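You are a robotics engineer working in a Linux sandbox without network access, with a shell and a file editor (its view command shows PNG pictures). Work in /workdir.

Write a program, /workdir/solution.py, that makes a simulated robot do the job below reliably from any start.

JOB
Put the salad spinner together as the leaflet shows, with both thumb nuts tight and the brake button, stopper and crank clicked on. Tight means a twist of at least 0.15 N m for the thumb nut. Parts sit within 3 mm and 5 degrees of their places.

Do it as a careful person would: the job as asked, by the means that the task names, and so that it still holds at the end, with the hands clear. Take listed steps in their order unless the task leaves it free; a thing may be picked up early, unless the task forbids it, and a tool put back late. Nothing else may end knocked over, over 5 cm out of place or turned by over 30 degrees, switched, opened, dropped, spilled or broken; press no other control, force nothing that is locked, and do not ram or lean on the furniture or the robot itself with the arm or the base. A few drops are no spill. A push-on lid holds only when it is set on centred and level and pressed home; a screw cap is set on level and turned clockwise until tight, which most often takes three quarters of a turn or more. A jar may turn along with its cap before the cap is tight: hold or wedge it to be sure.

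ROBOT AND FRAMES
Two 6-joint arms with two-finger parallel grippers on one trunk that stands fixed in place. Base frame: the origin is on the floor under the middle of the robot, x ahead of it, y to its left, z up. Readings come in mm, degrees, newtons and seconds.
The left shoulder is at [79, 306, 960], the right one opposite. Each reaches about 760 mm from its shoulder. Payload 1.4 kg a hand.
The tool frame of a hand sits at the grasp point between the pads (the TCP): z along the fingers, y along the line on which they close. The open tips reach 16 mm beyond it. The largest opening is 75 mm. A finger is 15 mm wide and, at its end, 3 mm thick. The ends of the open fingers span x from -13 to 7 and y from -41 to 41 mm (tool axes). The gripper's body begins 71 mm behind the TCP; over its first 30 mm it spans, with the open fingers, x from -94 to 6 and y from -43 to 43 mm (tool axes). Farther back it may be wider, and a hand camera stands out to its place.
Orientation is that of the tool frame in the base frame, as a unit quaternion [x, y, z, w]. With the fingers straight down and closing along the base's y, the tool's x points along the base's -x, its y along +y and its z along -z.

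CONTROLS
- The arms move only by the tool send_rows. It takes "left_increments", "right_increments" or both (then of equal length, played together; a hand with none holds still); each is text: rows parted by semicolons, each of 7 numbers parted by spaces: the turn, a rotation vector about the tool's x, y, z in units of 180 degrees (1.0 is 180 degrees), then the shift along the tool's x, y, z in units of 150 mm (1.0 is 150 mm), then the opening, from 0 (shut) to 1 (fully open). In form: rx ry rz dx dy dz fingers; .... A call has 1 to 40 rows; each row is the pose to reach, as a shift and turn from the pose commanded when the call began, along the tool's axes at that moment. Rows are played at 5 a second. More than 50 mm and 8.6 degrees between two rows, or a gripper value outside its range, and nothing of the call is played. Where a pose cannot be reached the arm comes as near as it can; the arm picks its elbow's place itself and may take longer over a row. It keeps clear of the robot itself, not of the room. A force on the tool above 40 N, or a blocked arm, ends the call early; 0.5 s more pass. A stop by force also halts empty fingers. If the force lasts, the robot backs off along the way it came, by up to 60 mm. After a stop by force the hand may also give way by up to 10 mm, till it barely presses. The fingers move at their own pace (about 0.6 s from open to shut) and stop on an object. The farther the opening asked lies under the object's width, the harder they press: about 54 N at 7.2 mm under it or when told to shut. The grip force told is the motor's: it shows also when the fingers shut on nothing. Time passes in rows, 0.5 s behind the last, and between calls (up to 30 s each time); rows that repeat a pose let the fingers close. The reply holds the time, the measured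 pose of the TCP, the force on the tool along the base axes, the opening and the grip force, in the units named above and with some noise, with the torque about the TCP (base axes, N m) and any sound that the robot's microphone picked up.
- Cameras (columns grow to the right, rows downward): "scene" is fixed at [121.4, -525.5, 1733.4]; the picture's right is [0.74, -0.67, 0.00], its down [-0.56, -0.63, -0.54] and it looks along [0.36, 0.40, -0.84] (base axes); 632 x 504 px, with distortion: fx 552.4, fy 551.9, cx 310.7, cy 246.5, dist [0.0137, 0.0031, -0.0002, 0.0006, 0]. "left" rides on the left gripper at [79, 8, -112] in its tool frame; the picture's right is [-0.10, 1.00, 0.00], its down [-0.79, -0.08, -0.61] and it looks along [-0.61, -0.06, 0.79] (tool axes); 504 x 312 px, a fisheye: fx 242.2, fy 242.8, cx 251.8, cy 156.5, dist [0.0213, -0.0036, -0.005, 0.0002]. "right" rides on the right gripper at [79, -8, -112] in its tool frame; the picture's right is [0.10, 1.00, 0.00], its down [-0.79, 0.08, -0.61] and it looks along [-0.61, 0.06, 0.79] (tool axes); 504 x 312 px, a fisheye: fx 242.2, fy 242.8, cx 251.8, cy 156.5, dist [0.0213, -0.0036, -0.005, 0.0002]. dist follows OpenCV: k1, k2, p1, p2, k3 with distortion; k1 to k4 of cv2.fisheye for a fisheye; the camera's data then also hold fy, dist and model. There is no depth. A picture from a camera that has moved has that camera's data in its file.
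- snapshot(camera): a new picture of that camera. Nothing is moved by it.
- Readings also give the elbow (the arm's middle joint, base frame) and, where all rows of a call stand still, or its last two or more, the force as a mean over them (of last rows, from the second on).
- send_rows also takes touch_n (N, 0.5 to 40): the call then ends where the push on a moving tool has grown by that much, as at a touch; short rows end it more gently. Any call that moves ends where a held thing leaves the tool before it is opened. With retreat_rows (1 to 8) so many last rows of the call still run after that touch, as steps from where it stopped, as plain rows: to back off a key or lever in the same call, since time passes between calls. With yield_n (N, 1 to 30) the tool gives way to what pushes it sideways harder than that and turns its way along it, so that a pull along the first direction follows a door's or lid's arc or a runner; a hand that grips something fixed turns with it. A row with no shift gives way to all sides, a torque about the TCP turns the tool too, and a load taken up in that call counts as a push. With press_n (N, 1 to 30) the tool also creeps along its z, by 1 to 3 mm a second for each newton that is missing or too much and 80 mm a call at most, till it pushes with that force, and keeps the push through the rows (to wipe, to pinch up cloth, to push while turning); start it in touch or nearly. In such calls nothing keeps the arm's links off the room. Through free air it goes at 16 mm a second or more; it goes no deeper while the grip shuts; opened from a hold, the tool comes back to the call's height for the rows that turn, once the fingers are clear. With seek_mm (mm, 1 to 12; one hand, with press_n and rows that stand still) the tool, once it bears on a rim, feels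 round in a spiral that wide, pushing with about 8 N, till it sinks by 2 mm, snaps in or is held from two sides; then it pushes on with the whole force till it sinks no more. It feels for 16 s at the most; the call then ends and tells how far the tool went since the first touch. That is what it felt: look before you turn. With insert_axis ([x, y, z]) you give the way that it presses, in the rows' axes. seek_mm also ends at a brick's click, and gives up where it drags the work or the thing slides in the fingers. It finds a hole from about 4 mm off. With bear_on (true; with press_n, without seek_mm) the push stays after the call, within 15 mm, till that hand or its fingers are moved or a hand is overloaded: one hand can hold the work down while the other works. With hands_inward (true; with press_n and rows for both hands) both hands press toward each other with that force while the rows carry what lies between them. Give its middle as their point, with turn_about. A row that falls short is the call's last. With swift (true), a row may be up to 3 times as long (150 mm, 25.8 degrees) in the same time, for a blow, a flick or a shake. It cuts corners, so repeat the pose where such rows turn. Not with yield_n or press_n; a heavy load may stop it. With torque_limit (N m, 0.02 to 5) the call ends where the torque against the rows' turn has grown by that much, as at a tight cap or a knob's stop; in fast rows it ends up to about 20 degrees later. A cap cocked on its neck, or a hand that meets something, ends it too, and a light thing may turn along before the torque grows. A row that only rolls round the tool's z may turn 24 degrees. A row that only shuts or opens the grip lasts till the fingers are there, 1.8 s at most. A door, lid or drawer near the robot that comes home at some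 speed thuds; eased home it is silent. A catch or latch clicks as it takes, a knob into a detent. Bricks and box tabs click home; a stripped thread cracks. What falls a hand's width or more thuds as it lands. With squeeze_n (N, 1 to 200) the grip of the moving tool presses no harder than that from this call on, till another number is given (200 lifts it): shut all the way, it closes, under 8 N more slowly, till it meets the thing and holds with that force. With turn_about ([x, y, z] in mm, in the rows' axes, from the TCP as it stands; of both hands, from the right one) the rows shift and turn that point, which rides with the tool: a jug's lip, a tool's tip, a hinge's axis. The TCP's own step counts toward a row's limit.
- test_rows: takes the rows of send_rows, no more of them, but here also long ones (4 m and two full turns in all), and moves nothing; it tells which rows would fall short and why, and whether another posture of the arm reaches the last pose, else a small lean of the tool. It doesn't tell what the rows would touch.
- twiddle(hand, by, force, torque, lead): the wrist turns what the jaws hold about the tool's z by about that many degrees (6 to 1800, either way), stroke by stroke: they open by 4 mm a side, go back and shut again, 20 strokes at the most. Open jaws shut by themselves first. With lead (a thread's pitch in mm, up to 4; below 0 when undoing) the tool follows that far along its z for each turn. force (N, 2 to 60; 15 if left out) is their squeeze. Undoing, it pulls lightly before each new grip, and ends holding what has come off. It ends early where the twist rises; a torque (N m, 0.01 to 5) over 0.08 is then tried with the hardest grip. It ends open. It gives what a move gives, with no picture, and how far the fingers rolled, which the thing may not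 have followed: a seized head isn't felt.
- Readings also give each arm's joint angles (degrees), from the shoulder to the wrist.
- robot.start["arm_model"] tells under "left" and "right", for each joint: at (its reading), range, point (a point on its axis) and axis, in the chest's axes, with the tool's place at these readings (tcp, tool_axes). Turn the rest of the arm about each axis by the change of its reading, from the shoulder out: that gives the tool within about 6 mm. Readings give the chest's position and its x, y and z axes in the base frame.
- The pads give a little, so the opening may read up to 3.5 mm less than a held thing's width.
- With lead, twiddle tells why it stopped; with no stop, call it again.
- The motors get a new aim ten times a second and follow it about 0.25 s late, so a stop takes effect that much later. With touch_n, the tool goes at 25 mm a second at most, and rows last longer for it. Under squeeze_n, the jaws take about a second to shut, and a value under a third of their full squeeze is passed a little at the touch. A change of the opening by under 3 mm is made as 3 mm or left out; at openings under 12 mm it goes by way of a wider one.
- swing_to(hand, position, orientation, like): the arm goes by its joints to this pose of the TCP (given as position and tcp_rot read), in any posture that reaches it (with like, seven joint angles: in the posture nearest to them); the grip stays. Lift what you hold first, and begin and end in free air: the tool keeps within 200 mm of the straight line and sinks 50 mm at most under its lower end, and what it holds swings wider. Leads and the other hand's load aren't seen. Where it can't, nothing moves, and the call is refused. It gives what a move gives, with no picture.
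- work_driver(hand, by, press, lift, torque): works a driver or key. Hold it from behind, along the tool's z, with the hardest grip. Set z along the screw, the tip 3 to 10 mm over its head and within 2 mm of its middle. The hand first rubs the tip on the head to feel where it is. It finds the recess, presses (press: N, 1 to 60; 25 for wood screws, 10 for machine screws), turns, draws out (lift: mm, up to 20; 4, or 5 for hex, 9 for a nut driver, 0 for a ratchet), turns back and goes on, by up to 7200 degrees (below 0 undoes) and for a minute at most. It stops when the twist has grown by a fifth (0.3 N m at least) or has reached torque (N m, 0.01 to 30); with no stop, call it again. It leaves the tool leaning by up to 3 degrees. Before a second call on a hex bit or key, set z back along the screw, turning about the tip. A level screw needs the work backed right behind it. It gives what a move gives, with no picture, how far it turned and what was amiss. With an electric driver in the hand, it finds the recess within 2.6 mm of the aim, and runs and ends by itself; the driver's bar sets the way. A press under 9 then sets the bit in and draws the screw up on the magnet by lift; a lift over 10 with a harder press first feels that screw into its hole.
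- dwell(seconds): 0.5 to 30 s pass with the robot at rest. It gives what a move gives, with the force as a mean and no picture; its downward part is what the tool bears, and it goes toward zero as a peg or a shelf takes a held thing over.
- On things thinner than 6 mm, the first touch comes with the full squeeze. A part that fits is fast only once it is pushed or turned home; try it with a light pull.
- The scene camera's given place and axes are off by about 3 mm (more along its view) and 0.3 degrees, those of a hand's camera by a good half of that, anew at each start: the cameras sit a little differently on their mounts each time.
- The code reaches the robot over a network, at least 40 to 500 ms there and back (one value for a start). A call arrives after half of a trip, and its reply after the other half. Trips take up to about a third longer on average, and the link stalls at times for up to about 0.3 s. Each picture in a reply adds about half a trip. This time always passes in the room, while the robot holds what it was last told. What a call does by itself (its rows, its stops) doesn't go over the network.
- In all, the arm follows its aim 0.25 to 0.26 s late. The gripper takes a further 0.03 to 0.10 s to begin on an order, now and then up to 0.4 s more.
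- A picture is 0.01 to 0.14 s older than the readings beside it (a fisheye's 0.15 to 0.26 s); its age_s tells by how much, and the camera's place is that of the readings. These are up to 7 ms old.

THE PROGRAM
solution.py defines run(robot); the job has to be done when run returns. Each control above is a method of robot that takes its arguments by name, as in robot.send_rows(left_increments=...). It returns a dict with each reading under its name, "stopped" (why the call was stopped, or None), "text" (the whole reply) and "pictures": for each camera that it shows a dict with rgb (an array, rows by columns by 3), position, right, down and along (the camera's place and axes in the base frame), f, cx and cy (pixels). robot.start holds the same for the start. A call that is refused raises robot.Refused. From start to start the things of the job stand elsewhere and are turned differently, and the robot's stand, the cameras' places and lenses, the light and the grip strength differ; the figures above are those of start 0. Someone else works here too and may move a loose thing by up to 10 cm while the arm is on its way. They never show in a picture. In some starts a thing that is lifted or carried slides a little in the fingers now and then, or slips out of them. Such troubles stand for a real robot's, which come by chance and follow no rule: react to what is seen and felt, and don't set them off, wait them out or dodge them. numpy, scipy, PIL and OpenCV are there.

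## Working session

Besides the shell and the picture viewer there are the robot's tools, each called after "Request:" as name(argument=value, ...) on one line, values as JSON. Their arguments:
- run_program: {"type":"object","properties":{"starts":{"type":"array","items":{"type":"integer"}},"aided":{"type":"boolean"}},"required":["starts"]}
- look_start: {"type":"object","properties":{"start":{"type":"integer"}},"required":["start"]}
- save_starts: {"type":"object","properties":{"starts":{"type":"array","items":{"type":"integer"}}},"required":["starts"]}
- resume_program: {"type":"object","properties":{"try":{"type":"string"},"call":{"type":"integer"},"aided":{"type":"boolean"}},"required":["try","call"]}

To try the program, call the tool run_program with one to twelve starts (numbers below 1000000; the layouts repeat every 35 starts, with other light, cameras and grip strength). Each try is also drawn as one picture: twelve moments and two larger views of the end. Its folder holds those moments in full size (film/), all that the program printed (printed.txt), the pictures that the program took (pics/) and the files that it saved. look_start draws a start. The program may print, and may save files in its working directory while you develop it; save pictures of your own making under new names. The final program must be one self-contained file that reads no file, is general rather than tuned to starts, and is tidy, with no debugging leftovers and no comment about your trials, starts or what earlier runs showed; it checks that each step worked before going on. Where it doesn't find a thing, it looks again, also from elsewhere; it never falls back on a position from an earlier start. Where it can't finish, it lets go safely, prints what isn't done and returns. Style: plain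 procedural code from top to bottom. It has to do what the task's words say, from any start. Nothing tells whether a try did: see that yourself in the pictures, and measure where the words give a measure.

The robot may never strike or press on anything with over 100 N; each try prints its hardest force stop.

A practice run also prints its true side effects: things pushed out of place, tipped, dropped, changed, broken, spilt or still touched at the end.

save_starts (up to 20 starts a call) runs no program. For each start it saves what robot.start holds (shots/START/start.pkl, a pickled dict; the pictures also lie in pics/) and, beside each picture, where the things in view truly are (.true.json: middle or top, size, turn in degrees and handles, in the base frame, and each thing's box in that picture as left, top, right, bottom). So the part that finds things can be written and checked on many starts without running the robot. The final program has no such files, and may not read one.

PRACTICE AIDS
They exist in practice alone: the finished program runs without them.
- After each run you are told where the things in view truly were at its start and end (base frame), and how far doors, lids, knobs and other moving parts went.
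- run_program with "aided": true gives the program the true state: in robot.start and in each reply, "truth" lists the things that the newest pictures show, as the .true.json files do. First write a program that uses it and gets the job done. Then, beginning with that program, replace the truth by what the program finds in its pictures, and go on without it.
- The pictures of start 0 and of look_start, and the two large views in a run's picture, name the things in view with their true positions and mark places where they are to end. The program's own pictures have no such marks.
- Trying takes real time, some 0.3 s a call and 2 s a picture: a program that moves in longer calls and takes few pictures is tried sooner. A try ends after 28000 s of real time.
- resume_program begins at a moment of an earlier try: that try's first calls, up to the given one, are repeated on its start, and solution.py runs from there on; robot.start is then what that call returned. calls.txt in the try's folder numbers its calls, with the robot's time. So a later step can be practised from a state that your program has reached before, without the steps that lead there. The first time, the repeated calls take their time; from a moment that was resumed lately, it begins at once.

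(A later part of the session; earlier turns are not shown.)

View /tmp/a.png

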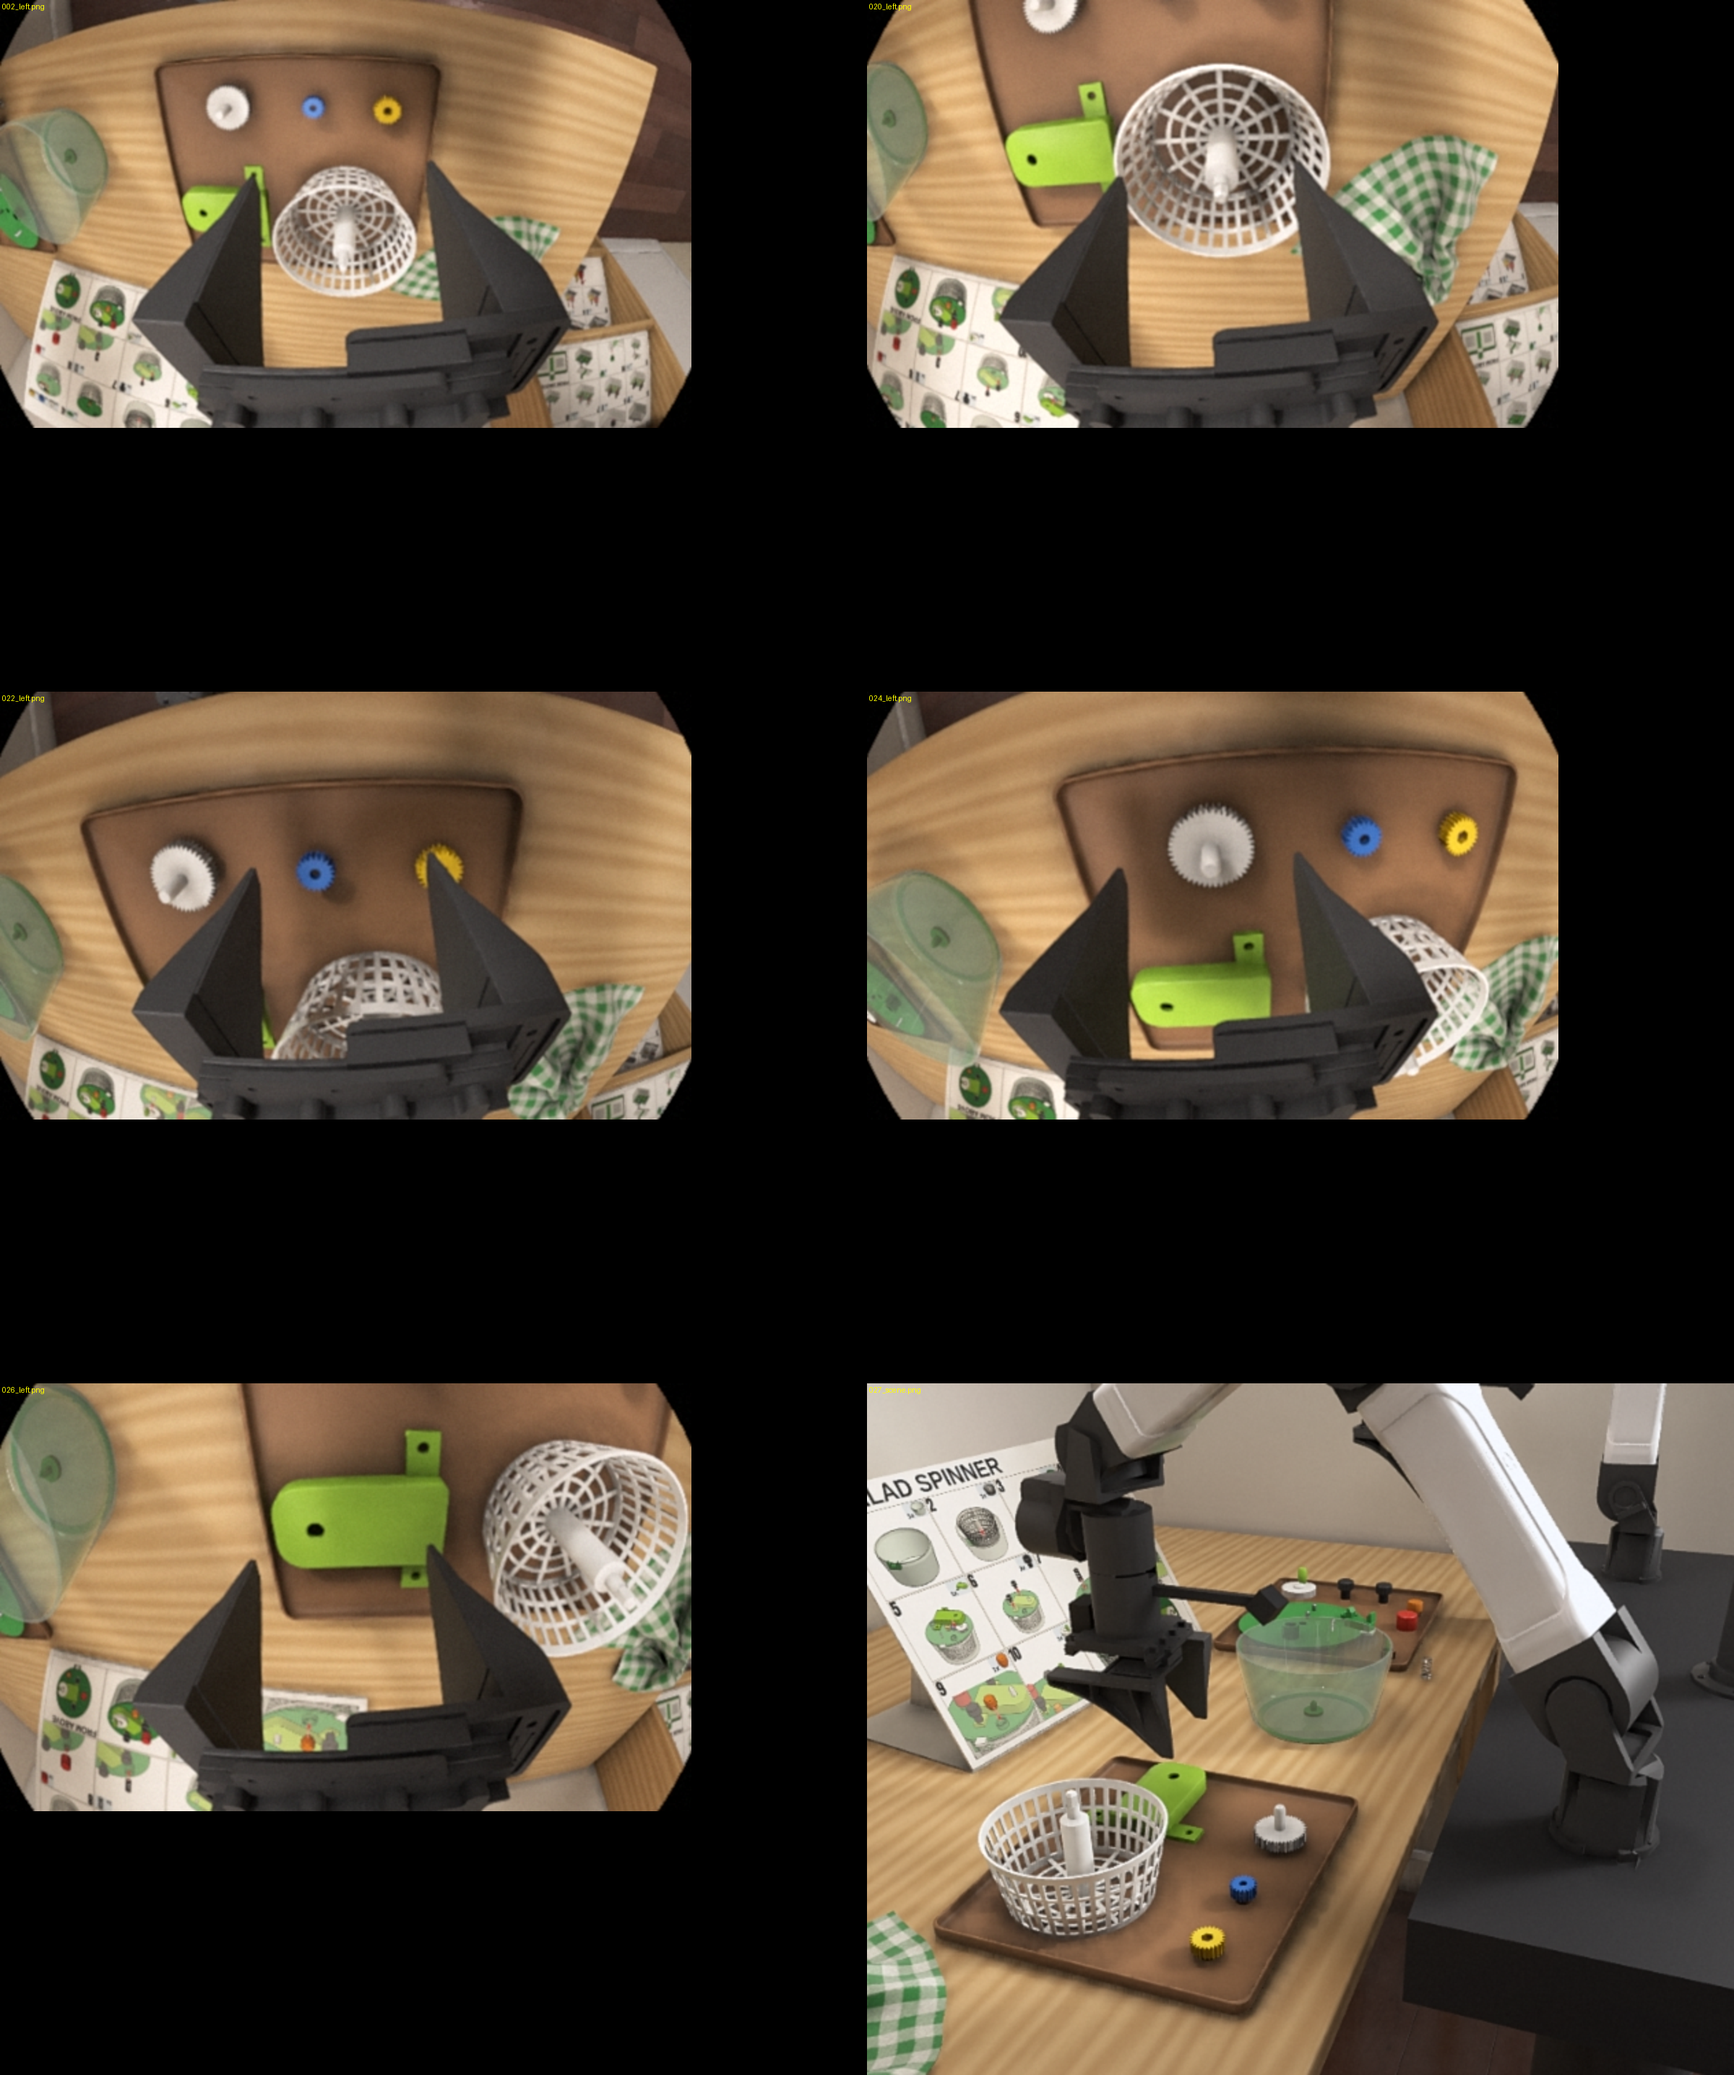

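View /workdir/runs/004_start17/film.png

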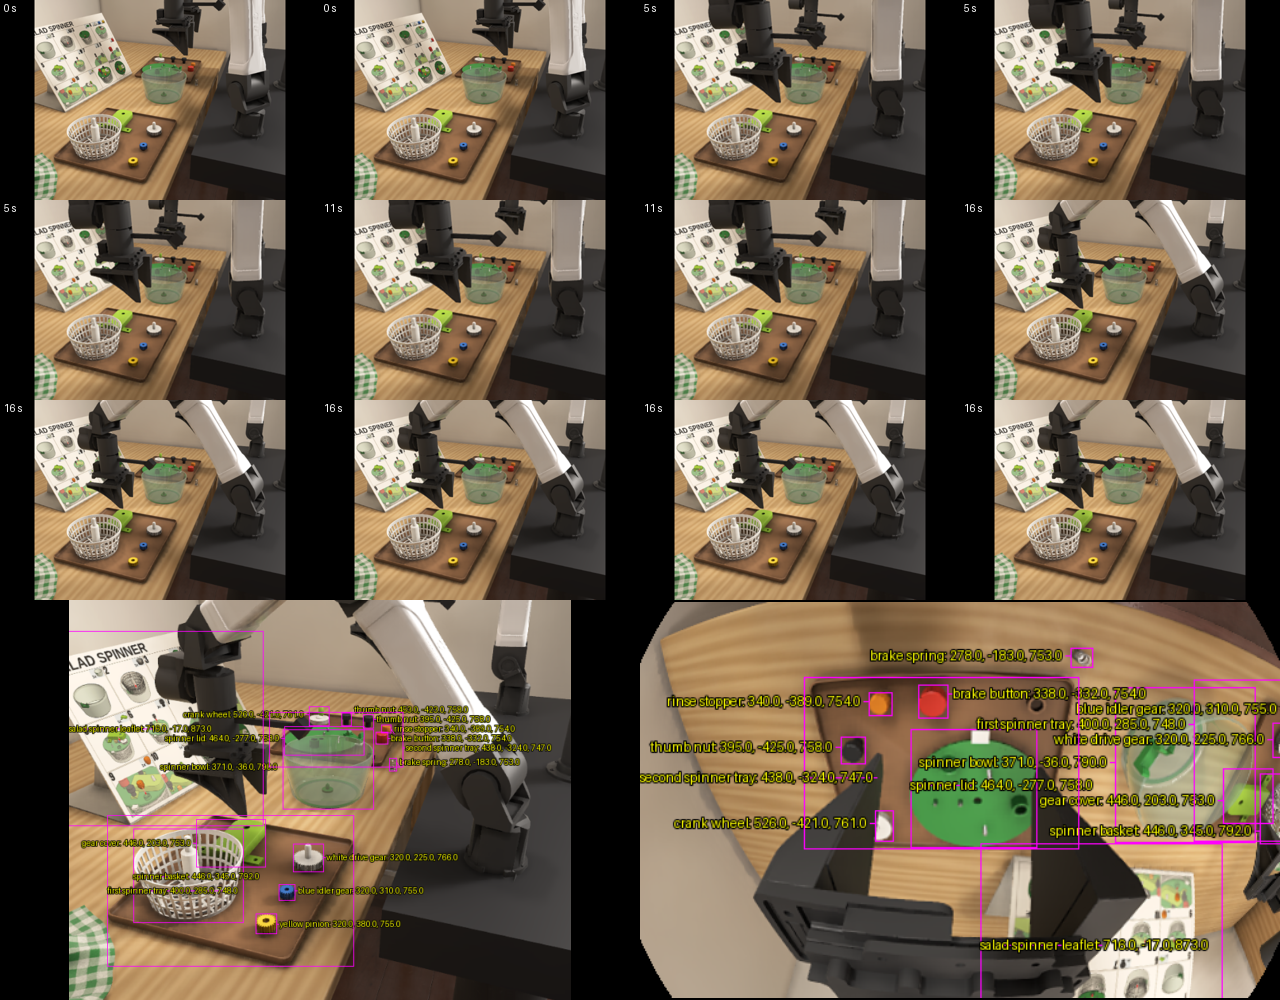

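```bash
cd /workdir; python3 - <<'E'
import json,pickle,numpy as np
from PIL import Image, ImageDraw
W=Image.new('RGB',(8*220,4*150+420))
k=0
for s in range(40):
    T={t['name']:t for t in json.load(open(f'shots/{s}/pics/000_right.true.json'))['things']}
    if 'spinner lid' not in T or k>=32: continue
    b=T['spinner lid']['box']; c=((b[0]+b[2])//2,(b[1]+b[3])//2-15)
    im=Image.open(f'shots/{s}/pics/000_right.png').crop((c[0]-110,c[1]-75,c[0]+110,c[1]+75))
    ImageDraw.Draw(im).text((2,2),str(s),fill=(255,255,0))
    W.paste(im,(220*(k%8),150*(k//8)));k+=1
im=Image.open('runs/004_start17/pics/010_right.png')
W.paste(im.crop((180,30,320,100)).resize((840,420),Image.NEAREST),(0,600))
im=Image.open('runs/004_start17/pics/024_left.png')
W.paste(im.crop((330,70,470,140)).resize((840,420),Image.NEAREST),(860,600))
W.save('/tmp/a.png')
for s in range(0,40,4):
    d=pickle.load(open(f'shots/{s}/start.pkl','rb'))
    for c in ('left','right'):
        p=d['pictures'][c]
        from scipy.spatial.transform import Rotation as R
        Rt=R.from_quat(d[c+'_tcp_rot']).as_matrix()
        print(s,c,p['f'],p['fy'],p['cx'],p['cy'],p['dist'],p['rgb'].shape,(Rt.T@(p['position']-d[c+'_position'])).round(1),(Rt.T@p['along']).round(3),(Rt.T@p['right']).round(3))
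E
```

```text
Traceback (most recent call last):
  File "<stdin>", line 8, in <module>
KeyError: 'box'
```

View /tmp/a.png

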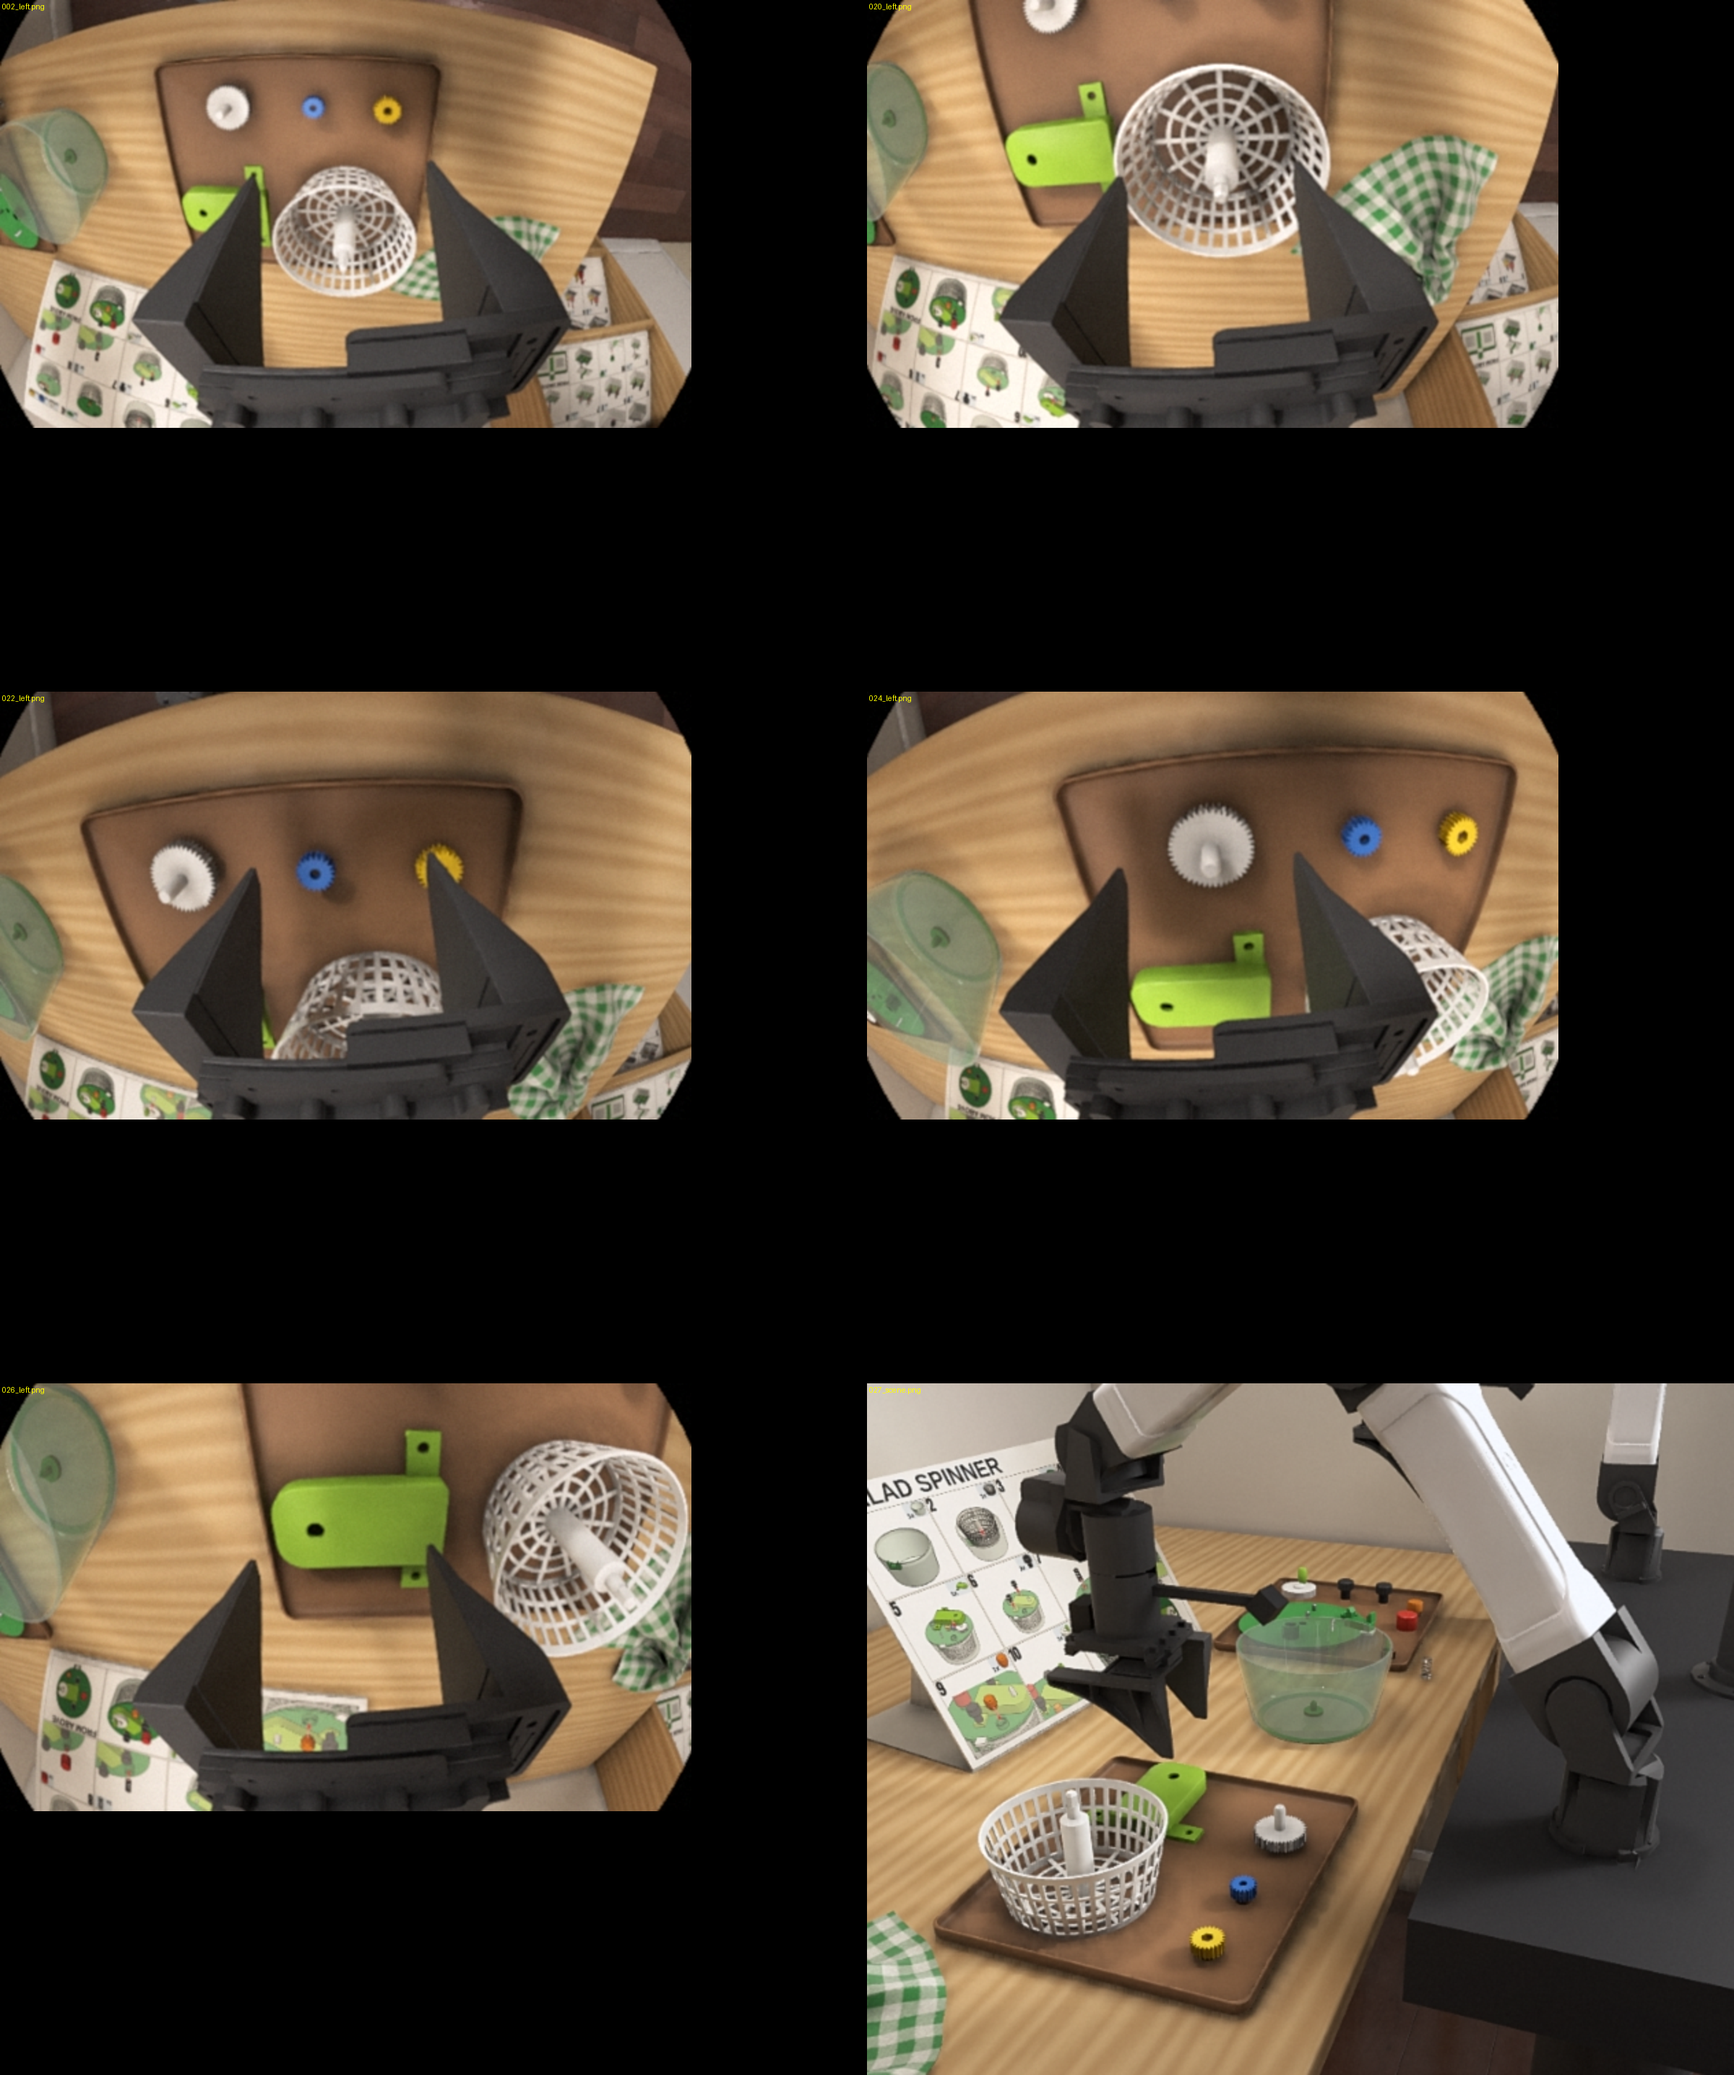

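```bash
cd /workdir; rm /tmp/a.png; python3 - <<'E'
import json,pickle,numpy as np
from PIL import Image, ImageDraw
W=Image.new('RGB',(7*200,3*130+350))
k=0
for s in range(40):
    T={t['name']:t for t in json.load(open(f'shots/{s}/pics/000_right.true.json'))['things']}
    if 'box' not in T.get('spinner lid',{}) or k>=21: continue
    b=T['spinner lid']['box']; c=((b[0]+b[2])//2,(b[1]+b[3])//2-15)
    im=Image.open(f'shots/{s}/pics/000_right.png').crop((c[0]-100,c[1]-65,c[0]+100,c[1]+65))
    ImageDraw.Draw(im).text((2,2),str(s),fill=(255,255,0))
    W.paste(im,(200*(k%7),130*(k//7)));k+=1
im=Image.open('runs/004_start17/pics/010_right.png')
W.paste(im.crop((180,30,320,100)).resize((700,350),Image.NEAREST),(0,390))
im=Image.open('runs/004_start17/pics/024_left.png')
W.paste(im.crop((330,70,470,140)).resize((700,350),Image.NEAREST),(700,390))
W.save('/tmp/a.png')
from scipy.spatial.transform import Rotation as R
for s in range(0,40,8):
    d=pickle.load(open(f'shots/{s}/start.pkl','rb'))
    for c in ('left','right'):
        p=d['pictures'][c]
        Rt=R.from_quat(d[c+'_tcp_rot']).as_matrix()
        print(s,c,p['f'],p['fy'],p['cx'],p['cy'],p['dist'],p['rgb'].shape,(Rt.T@(p['position']-d[c+'_position'])).round(1),(Rt.T@p['along']).round(3),(Rt.T@p['right']).round(3))
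E
```

```text
0 left 242.2 242.8 251.8 156.5 [ 0.0213 -0.0036 -0.005   0.0002] (312, 504, 3) [  78.1    8.5 -112.2] [-0.608 -0.061  0.791] [-0.095  0.995  0.003]
0 right 242.2 242.8 251.8 156.5 [ 0.0213 -0.0036 -0.005   0.0002] (312, 504, 3) [  79.4   -7.9 -112.2] [-0.61  0.06  0.79] [ 0.097  0.995 -0.   ]
8 left 242.2 242.8 251.8 156.5 [ 0.0213 -0.0036 -0.005   0.0002] (312, 504, 3) [  78.4    7.5 -112.3] [-0.607 -0.059  0.792] [-0.098  0.995 -0.001]
8 right 242.2 242.8 251.8 156.5 [ 0.0213 -0.0036 -0.005   0.0002] (312, 504, 3) [  79.2   -7.7 -112.2] [-0.609  0.061  0.791] [ 0.097  0.995 -0.002]
16 left 242.2 242.8 251.8 156.5 [ 0.0213 -0.0036 -0.005   0.0002] (312, 504, 3) [  78.5    8.5 -112.4] [-0.609 -0.061  0.791] [-0.099  0.995  0.001]
16 right 242.2 242.8 251.8 156.5 [ 0.0213 -0.0036 -0.005   0.0002] (312, 504, 3) [  79.4   -8.1 -112.3] [-0.61   0.06   0.791] [ 0.096  0.995 -0.001]
24 left 242.2 242.8 251.8 156.5 [ 0.0213 -0.0036 -0.005   0.0002] (312, 504, 3) [  78.6    7.1 -112.4] [-0.608 -0.06   0.792] [-0.098  0.995 -0.   ]
24 right 242.2 242.8 251.8 156.5 [ 0.0213 -0.0036 -0.005   0.0002] (312, 504, 3) [  79.    -7.2 -112.2] [-0.609  0.06   0.791] [0.098 0.995 0.   ]
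32 left 242.2 242.8 251.8 156.5 [ 0.0213 -0.0036 -0.005   0.0002] (312, 504, 3) [  79.     7.2 -112.4] [-0.611 -0.059  0.79 ] [-0.098  0.995 -0.002]
32 right 242.2 242.8 251.8 156.5 [ 0.0213 -0.0036 -0.005   0.0002] (312, 504, 3) [  78.6   -7.7 -112.2] [-0.61   0.061  0.79 ] [ 0.097  0.995 -0.002]
```

View /tmp/a.png

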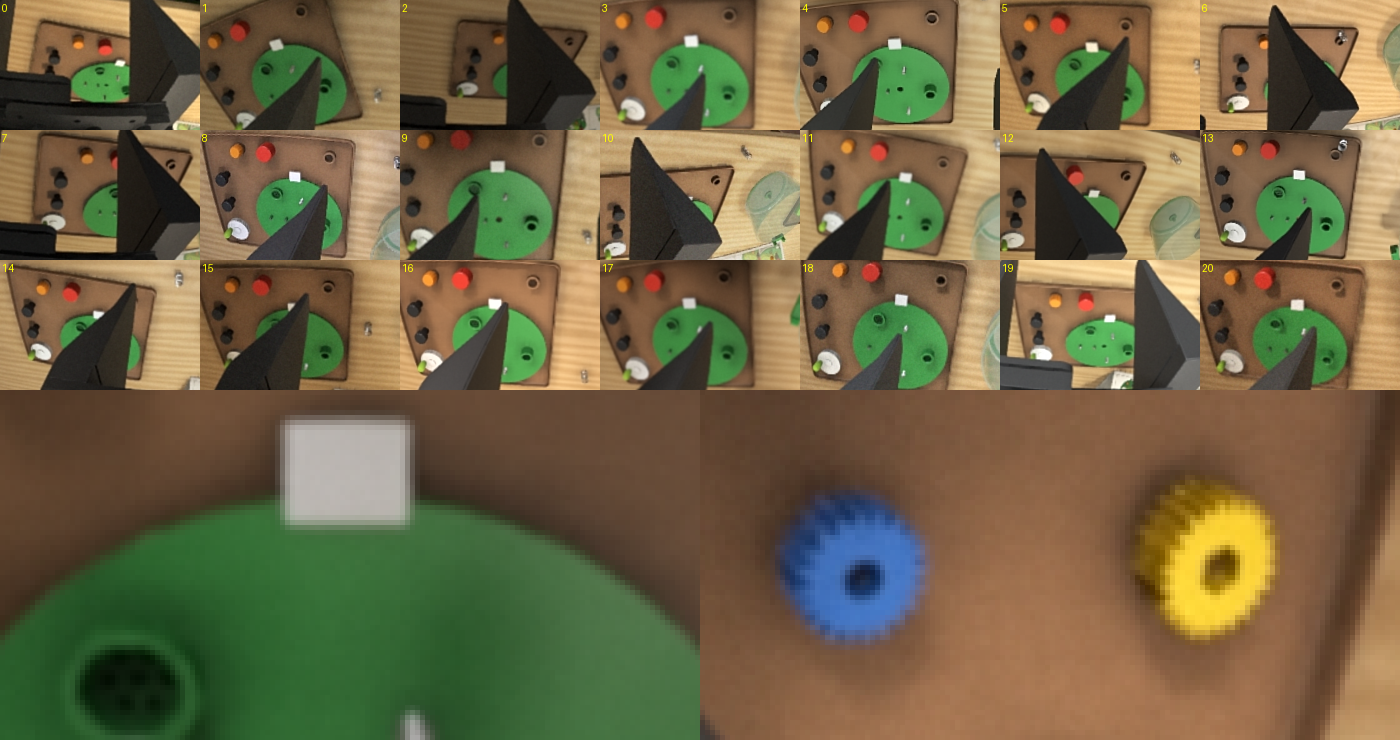

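```bash
cd /workdir; cat > dev/kin0.py <<'E'
import pickle,numpy as np
from scipy.spatial.transform import Rotation as Rot
np.set_printoptions(precision=2,suppress=True,linewidth=180)
L=pickle.load(open('runs/004_start17/log.pkl','rb'))
M=L[0]['arm_model']
def fk(h,q):
    m=M[h]; T=np.eye(4); out=[]
    for i in (0,1,3,4,5,6):
        a=np.array(m['axis'][i]);a/=np.linalg.norm(a);p=np.array(m['point'][i])
        out.append(((T[:3,:3]@p+T[:3,3])+[0,0,960],T[:3,:3]@a))
        R=Rot.from_rotvec(a*np.radians(q[i]-m['at'][i])).as_matrix()
        A=np.eye(4);A[:3,:3]=R;A[:3,3]=p-R@p;T=T@A
    E=np.eye(4);E[:3,:3]=np.array(m['tool_axes']).T;E[:3,3]=m['tcp']
    T=T@E;T[2,3]+=960
    return T,out
for r in L:
    if 'left_position' in r:
        s=''
        for h in('left','right'):
            T,_=fk(h,r[h+'_joint angles'])
            s+=str(T[:3,3]-r[h+'_position'])+str(Rot.from_matrix(T[:3,:3]@Rot.from_quat(r[h+'_tcp_rot']).as_matrix().T).as_rotvec(degrees=True))
        print(s)
for h in('left','right'):
    T,o=fk(h,[0,0,0,90,90,90,0]); print(T); 
    for p,a in o: print(p,a)
E
python3 dev/kin0.py
```

```text
[0.38 0.22 0.32][ 0.06 -0.13 -0.01][ 0.01 -0.35 -0.06][-0.02  0.01 -0.05]
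[ 0.17 -0.09 -0.03][-0.03 -0.09  0.01][ 0.02 -0.33 -0.06][-0.02  0.01  0.05]
[-0.12  0.01 -0.19][0.   0.07 0.05][ 0.03 -0.02  0.09][ 0.   -0.01 -0.05]
[ 0.39 -0.02 -0.27][ 0.02 -0.03  0.05][ 0.03 -0.31 -0.25][-0.01  0.01 -0.05]
[-0.08 -0.1  -0.53][0.   0.07 0.05][ 0.18 -0.18  0.1 ][-0.01  0.03 -0.05]
[ 0.02 -0.   -0.53][0.   0.07 0.05][-0.36 -0.47 -0.25][ 0.01  0.14 -0.08]
[-0.06 -0.   -0.13][ 0.02 -0.03  0.05][-0.03 -0.06 -0.49][ 0.1  -0.02  0.06]
[ 0.04 -0.   -0.13][ 0.02 -0.03  0.05][-0.15 -0.25 -0.44][ 0.01  0.02 -0.  ]
[ 0.14 -0.2  -0.03][ 0.02 -0.03  0.05][ 0.08 -0.03 -0.01][-0.1  -0.04 -0.01]
[ 0.04  0.1  -0.03][ 0.02 -0.03  0.05][ 0.04 -0.2   0.16][ 0.06  0.05 -0.01]
[0.22 0.2  0.22][-0.04  0.    0.11][-0.14  0.19 -0.29][-0.05  0.04  0.05]
[-0.12 -0.02  0.16][ 0.01  0.05 -0.03][-0.14  0.19 -0.19][-0.05  0.04  0.05]
[ 0.16 -0.14 -0.02][-0.05  0.02  0.01][-0.05 -0.13 -0.19][-0.05  0.04 -0.05]
[0.04 0.27 0.27][-0.07  0.04  0.07][ 0.06  0.29 -0.19][-0.05  0.04  0.05]
[[  -1.     -0.     -0.    281.06]
 [  -0.      1.     -0.    299.97]
 [   0.     -0.     -1.   1043.69]
 [   0.      0.      0.      1.  ]]
[ 60.  300.  919.1] [ 0.  0. -1.]
[ 79.96 299.95 960.  ] [-0.  1.  0.]
[  79.97  299.98 1224.02] [-0.  1. -0.]
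[ 325.    299.98 1284.04] [-0.  1. -0.]
[ 364.49  300.02 1210.02] [1. 0. 0.]
[ 324.98  299.97 1174.73] [0. 0. 1.]
[[  -1.      0.     -0.    280.96]
 [   0.      1.      0.   -300.06]
 [   0.     -0.     -1.   1043.66]
 [   0.      0.      0.      1.  ]]
[  60.  -300.   919.1] [0. 0. 1.]
[  79.99 -300.02  960.  ] [0. 1. 0.]
[  80.05 -300.   1224.  ] [0. 1. 0.]
[ 324.99 -300.02 1283.95] [0. 1. 0.]
[ 364.53 -300.02 1209.98] [-1.  0.  0.]
[ 325.02 -300.01 1174.64] [-0.  0. -1.]
```

```bash
cd /workdir; cat > dev/k.py <<'E'
import math

import cv2
import numpy as np
from scipy import ndimage
from scipy.spatial.transform import Rotation

# ---------------------------------------------------------------- poses

DOWN = np.diag([-1.0, 1.0, -1.0])
UP = np.array([0.0, 0.0, 1.0])


def rot(axis, degrees):
    c, s = math.cos(math.radians(degrees)), math.sin(math.radians(degrees))
    if axis == "x":
        return np.array([[1, 0, 0], [0, c, -s], [0, s, c]])
    if axis == "y":
        return np.array([[c, 0, s], [0, 1, 0], [-s, 0, c]])
    return np.array([[c, -s, 0], [s, c, 0], [0, 0, 1]])


def pose(point=(0, 0, 0), axes=None):
    T = np.eye(4)
    T[:3, 3] = point
    if axes is not None:
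        T[:3, :3] = axes
    return T


def inverse(T):
    return pose(-T[:3, :3].T @ T[:3, 3], T[:3, :3].T)


def apply(T, points):
    return np.asarray(points, float) @ T[:3, :3].T + T[:3, 3]


def turn_matrix(vector):
    return cv2.Rodrigues(np.radians(np.asarray(vector, float)))[0]


def turn_vector(axes):
    return Rotation.from_matrix(axes).as_rotvec(degrees=True)


def shifted(T, shift):
    return pose(T[:3, 3] + shift, T[:3, :3])


def nudged(T, step):
    """T shifted by step[:3] and turned about its own origin by step[3:], in its parent's axes."""
    return pose(T[:3, 3] + step[:3], turn_matrix(step[3:]) @ T[:3, :3])


def difference(A, B):
    """The step that nudges B to A."""
    return np.r_[A[:3, 3] - B[:3, 3], turn_vector(A[:3, :3] @ B[:3, :3].T)]


def wrap(degrees):
    return (degrees + 180.0) % 360.0 - 180.0


def bearing(vector):
    return math.degrees(math.atan2(vector[1], vector[0]))


def hand_axes(heading, tilt):
    """Fingers down, leaning by tilt toward heading, with the camera behind them."""
    return rot("z", heading) @ rot("y", -tilt) @ DOWN


# ---------------------------------------------------------------- arm geometry

ARM_BASE = {"left": np.array([60.0, 300.0, 960.0]), "right": np.array([60.0, -300.0, 960.0])}
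LINKS = np.array([[0, 0, 0], [20, 0, 0], [0, 0, 264], [245, 0, 60], [0, 0, -74], [0, 0, 0]], float)
JOINT_AXES = "zyyyxz"
TCP_IN_WRIST = pose([-44.0, 0.0, -166.3], DOWN)
JOINT_LOW = np.array([-148.0, -88.0, -88.0, -178.0, -88.0, -118.0])
JOINT_HIGH = np.array([148.0, 118.0, 85.0, -2.0, 88.0, 118.0])


def joints_of(reply, hand):
    """The six joint readings, counted about the base's axes from the arm's square posture."""
    a = reply[hand + "_joint angles"]
    side = 1.0 if hand == "right" else -1.0
    return np.array([side * a[0], a[1], a[3] - 90.0, a[4] - 90.0, side * (90.0 - a[5]), -side * a[6]])


def chain(hand, q):
    """The TCP's pose, and a point on each joint's axis with that axis."""
    point, axes, points, spins = ARM_BASE[hand], np.eye(3), [], []
    for link, name, angle in zip(LINKS, JOINT_AXES, q):
        point = point + axes @ link
        points.append(point)
        spins.append(axes[:, "xyz".index(name)])
        axes = axes @ rot(name, angle)
    return pose(point, axes) @ TCP_IN_WRIST, np.array(points), np.array(spins)


def forward(hand, q):
    return chain(hand, q)[0]


def jacobian(hand, q):
    """Shift (mm) and turn (degrees) of the TCP for one degree of each joint."""
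    T, points, spins = chain(hand, q)
    return np.vstack([np.radians(np.cross(spins, T[:3, 3] - points)).T, spins.T])


def solve_joints(hand, T):
    """The elbow-up joint angles for a pose of the TCP, or None beyond the arm's length."""
    wrist = T @ inverse(TCP_IN_WRIST)
    w = wrist[:3, 3] - ARM_BASE[hand]
    swing = bearing(w)
    m = rot("z", -swing) @ wrist[:3, :3]
    pitch = math.atan2(m[0, 2], m[2, 2])
    side = -math.asin(max(-1.0, min(1.0, m[1, 2])))
    roll = math.atan2(m[1, 0], m[1, 1])
    out = math.hypot(w[0], w[1]) - 20.0 + 74.0 * math.sin(pitch)
    up = w[2] + 74.0 * math.cos(pitch)
    upper, fore, span = 264.0, math.hypot(245.0, 60.0), math.hypot(out, up)
    if not upper - fore + 30.0 < span < upper + fore:
        return None
    bend = math.acos((span ** 2 - upper ** 2 - fore ** 2) / (2 * upper * fore))
    shoulder = math.atan2(out, up) - math.atan2(fore * math.sin(bend), upper + fore * math.cos(bend))
    elbow = bend - math.atan2(245.0, 60.0)
    return np.r_[swing, np.degrees([shoulder, elbow, pitch - shoulder - elbow, side, roll])]
E
cat > dev/rec.py <<'E'
import pickle, time
class Rec:
    """development wrapper: logs every call"""
    def __init__(s,robot):
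        s.r=robot; s.Refused=robot.Refused; s.start=robot.start; s.log=[dict(name='start',args={},reply=robot.start)]
    def __getattr__(s,n):
        f=getattr(s.r,n)
        def g(**k):
            rep=f(**k); s.log.append(dict(name=n,args=k,reply=rep)); return rep
        return g
    def note(s,**k): s.log[-1].setdefault('note',{}).update(k)
    def save(s): pickle.dump(s.log,open('log.pkl','wb'))
E
cat > dev/t1.py <<'E'
import sys; sys.path.insert(0,'dev')
from k import *
import pickle
np.set_printoptions(precision=2,suppress=True,linewidth=180)
L=pickle.load(open('runs/004_start17/log.pkl','rb'))
for r in L:
    if 'left_position' in r:
        for h in('left','right'):
            T=pose(r[h+'_position'],Rotation.from_quat(r[h+'_tcp_rot']).as_matrix())
            print(difference(forward(h,joints_of(r,h)),T), solve_joints(h,T)-joints_of(r,h))
E
python3 dev/t1.py | head -12
```

```text
[ 0.33  0.22  0.34  0.06 -0.13 -0.01] [ 0.    0.03  0.06 -0.04 -0.13  0.01]
[ 0.06 -0.29 -0.02 -0.02 -0.   -0.04] [ 0.05  0.01 -0.02 -0.    0.02 -0.01]
[ 0.09 -0.06 -0.01 -0.02 -0.09  0.01] [-0.01  0.06 -0.05  0.07  0.04 -0.  ]
[ 0.06 -0.27 -0.02 -0.02 -0.    0.06] [ 0.03  0.   -0.01 -0.    0.02 -0.09]
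[-0.19  0.04 -0.16  0.01  0.07  0.04] [-0.01 -0.03 -0.02 -0.02 -0.02 -0.03]
[ 0.1   0.03  0.1   0.   -0.02 -0.04] [ 0.    0.    0.02 -0.01 -0.    0.04]
[ 0.32  0.01 -0.25  0.03 -0.03  0.04] [ 0.01 -0.04 -0.    0.08 -0.02 -0.06]
[ 0.1  -0.25 -0.22 -0.01  0.01 -0.04] [ 0.04 -0.04  0.    0.03  0.01  0.  ]
[-0.15 -0.07 -0.5   0.01  0.07  0.04] [ 0.01 -0.04 -0.08  0.06 -0.02 -0.06]
[ 0.24 -0.12  0.13 -0.01  0.02 -0.04] [ 0.02 -0.06  0.11 -0.07  0.01  0.02]
[-0.05  0.03 -0.5   0.01  0.07  0.04] [-0.   -0.06 -0.06  0.06 -0.02 -0.04]
[-0.29 -0.41 -0.22  0.01  0.13 -0.07] [ 0.07 -0.07  0.04 -0.1  -0.02 -0.  ]
```

```bash
cd /workdir; cat > dev/m0.py <<'E'

CMD={}; OPEN={'left':1.0,'right':1.0}
def rows_text(hand,poses,openings):
    out=[]
    for T,o in zip(poses,openings):
        D=inverse(CMD[hand])@T
        out.append(' '.join('%.6f'%v for v in (*turn_vector(D[:3,:3])/180,*D[:3,3]/150,o)))
    return '; '.join(out)
def play(robot,hand,poses,opening=None,**k):
    if opening is not None: OPEN[hand]=opening
    for i in range(0,len(poses),40):
        part=poses[i:i+40]
        r=robot.send_rows(**{hand+'_increments':rows_text(hand,part,[OPEN[hand]]*len(part))},**k)
        CMD[hand]=part[-1]
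        robot.note(cmd=CMD[hand].copy(),hand=hand)
        if r['stopped']: print('STOP',r['stopped']); break
    return r
def swing(robot,hand,T):
    r=robot.swing_to(hand=hand,position=T[:3,3].tolist(),orientation=Rotation.from_matrix(T[:3,:3]).as_quat().tolist()); CMD[hand]=T; return r
def line(A,B,mm=30,deg=6):
    d=difference(B,A); n=int(math.ceil(1.5*max(np.linalg.norm(d[:3])/mm,np.linalg.norm(d[3:])/deg)))+1
    return [nudged(A,d*(0.5-0.5*math.cos(math.pi*(i+1)/n))) for i in range(n)]
def dither(hand,T,amp=1.5,n=8):
    q=solve_joints(hand,T)
    return [forward(hand,q+np.array([.5,.5,-.7,1,1,1])*amp*(1-i/n)*(-1)**i) for i in range(n)]+[T]
def ok(hand,T,m=4):
    q=solve_joints(hand,T)
    return q is not None and np.all(q>JOINT_LOW+m) and np.all(q<JOINT_HIGH-m) and q[2]>-62
def measured(r,hand): return pose(r[hand+'_position'],Rotation.from_quat(r[hand+'_tcp_rot']).as_matrix())
E
cat > dev/x2.py <<'E'
from rec import Rec
def views(robot,hand,rng,P,n,zmin,zs,spread,tag):
    k=0
    while k<n:
        base=bearing(P-ARM_BASE[hand]); hd=base+rng.uniform(-95,95); tl=rng.uniform(-8,32)
        R=hand_axes(hd,tl); z=zmin+zs*rng.uniform(0,1)**2
        ray=R@rot('y',-rng.uniform(17,30))@UP
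        cam=R@np.array([79,0,-112.])
        d=(P[2]-z-cam[2])/ray[2]
        T=pose(P+np.r_[rng.uniform(-spread,spread,2),0]-ray*d-cam,R)
        if not ok(hand,T) or T[0,3]<200 or apply(T,[-94,0,-80])[0]>600: continue
        path=line(CMD[hand],T)
        if not all(ok(hand,t,1) for t in path): continue
        if k%2: path+=dither(hand,T)
        play(robot,hand,path+[T]*2); r=robot.dwell(seconds=0.5)
        print(tag,k,(joints_of(r,hand)-solve_joints(hand,T)).round(1),difference(measured(r,hand),T).round(1))
        robot.snapshot(camera=hand); robot.note(tag=tag,cmd=T,hand=hand); k+=1
def run(robot):
    robot=Rec(robot); rng=np.random.default_rng(1)
    tr={t['name']:np.array(t['centre']) for t in robot.start['truth']}
    home={'left':pose([300,330,950],DOWN),'right':pose([300,-330,950],DOWN)}
    for h in home: swing(robot,h,home[h])
    for h in home:
        for o in np.linspace(0,1,9):
            play(robot,h,[CMD[h]]*4,o); robot.dwell(seconds=0.5); robot.snapshot(camera=h); robot.note(tag='finger',hand=h,cmd=CMD[h])
    h='right'
    views(robot,h,rng,tr['spinner lid']+[0,-10,0],40,815,120,15,'lid')
    views(robot,h,rng,tr['brake button']+[0,-25,0],8,805,10,10,'button')
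    views(robot,h,rng,tr['crank wheel']+[-40,0,0],10,812,10,10,'crank')
    views(robot,h,rng,tr['brake spring'],6,812,10,10,'spring')
    play(robot,h,line(CMD[h],home[h])); play(robot,h,line(CMD[h],pose([330,-100,930],hand_axes(30,0))))
    views(robot,h,rng,tr['spinner bowl'],14,880,60,10,'bowl')
    play(robot,h,line(CMD[h],home[h]))
    h='left'
    views(robot,h,rng,tr['first spinner tray'],14,880,100,20,'tray')
    views(robot,h,rng,tr['spinner basket'],12,875,30,10,'basket')
    views(robot,h,rng,tr['gear cover'],12,875,10,10,'cover')
    play(robot,h,line(CMD[h],pose([280,300,900],DOWN)))
    views(robot,h,rng,tr['blue idler gear']+[0,-10,0],10,860,5,10,'gears')
    play(robot,h,line(CMD[h],home[h]))
    robot.save()
E
cat > dev/mk.sh <<'E'
#!/bin/bash
# usage: mk.sh files... ; concatenates dev sources into solution.py
cd /workdir/dev; cat "$@" | sed '/^from rec import Rec/{r rec.py
d}' > ../solution.py; python3 -m py_compile ../solution.py
E
chmod +x dev/mk.sh; dev/mk.sh k.py m0.py x2.py
```

```text
(no output)
```

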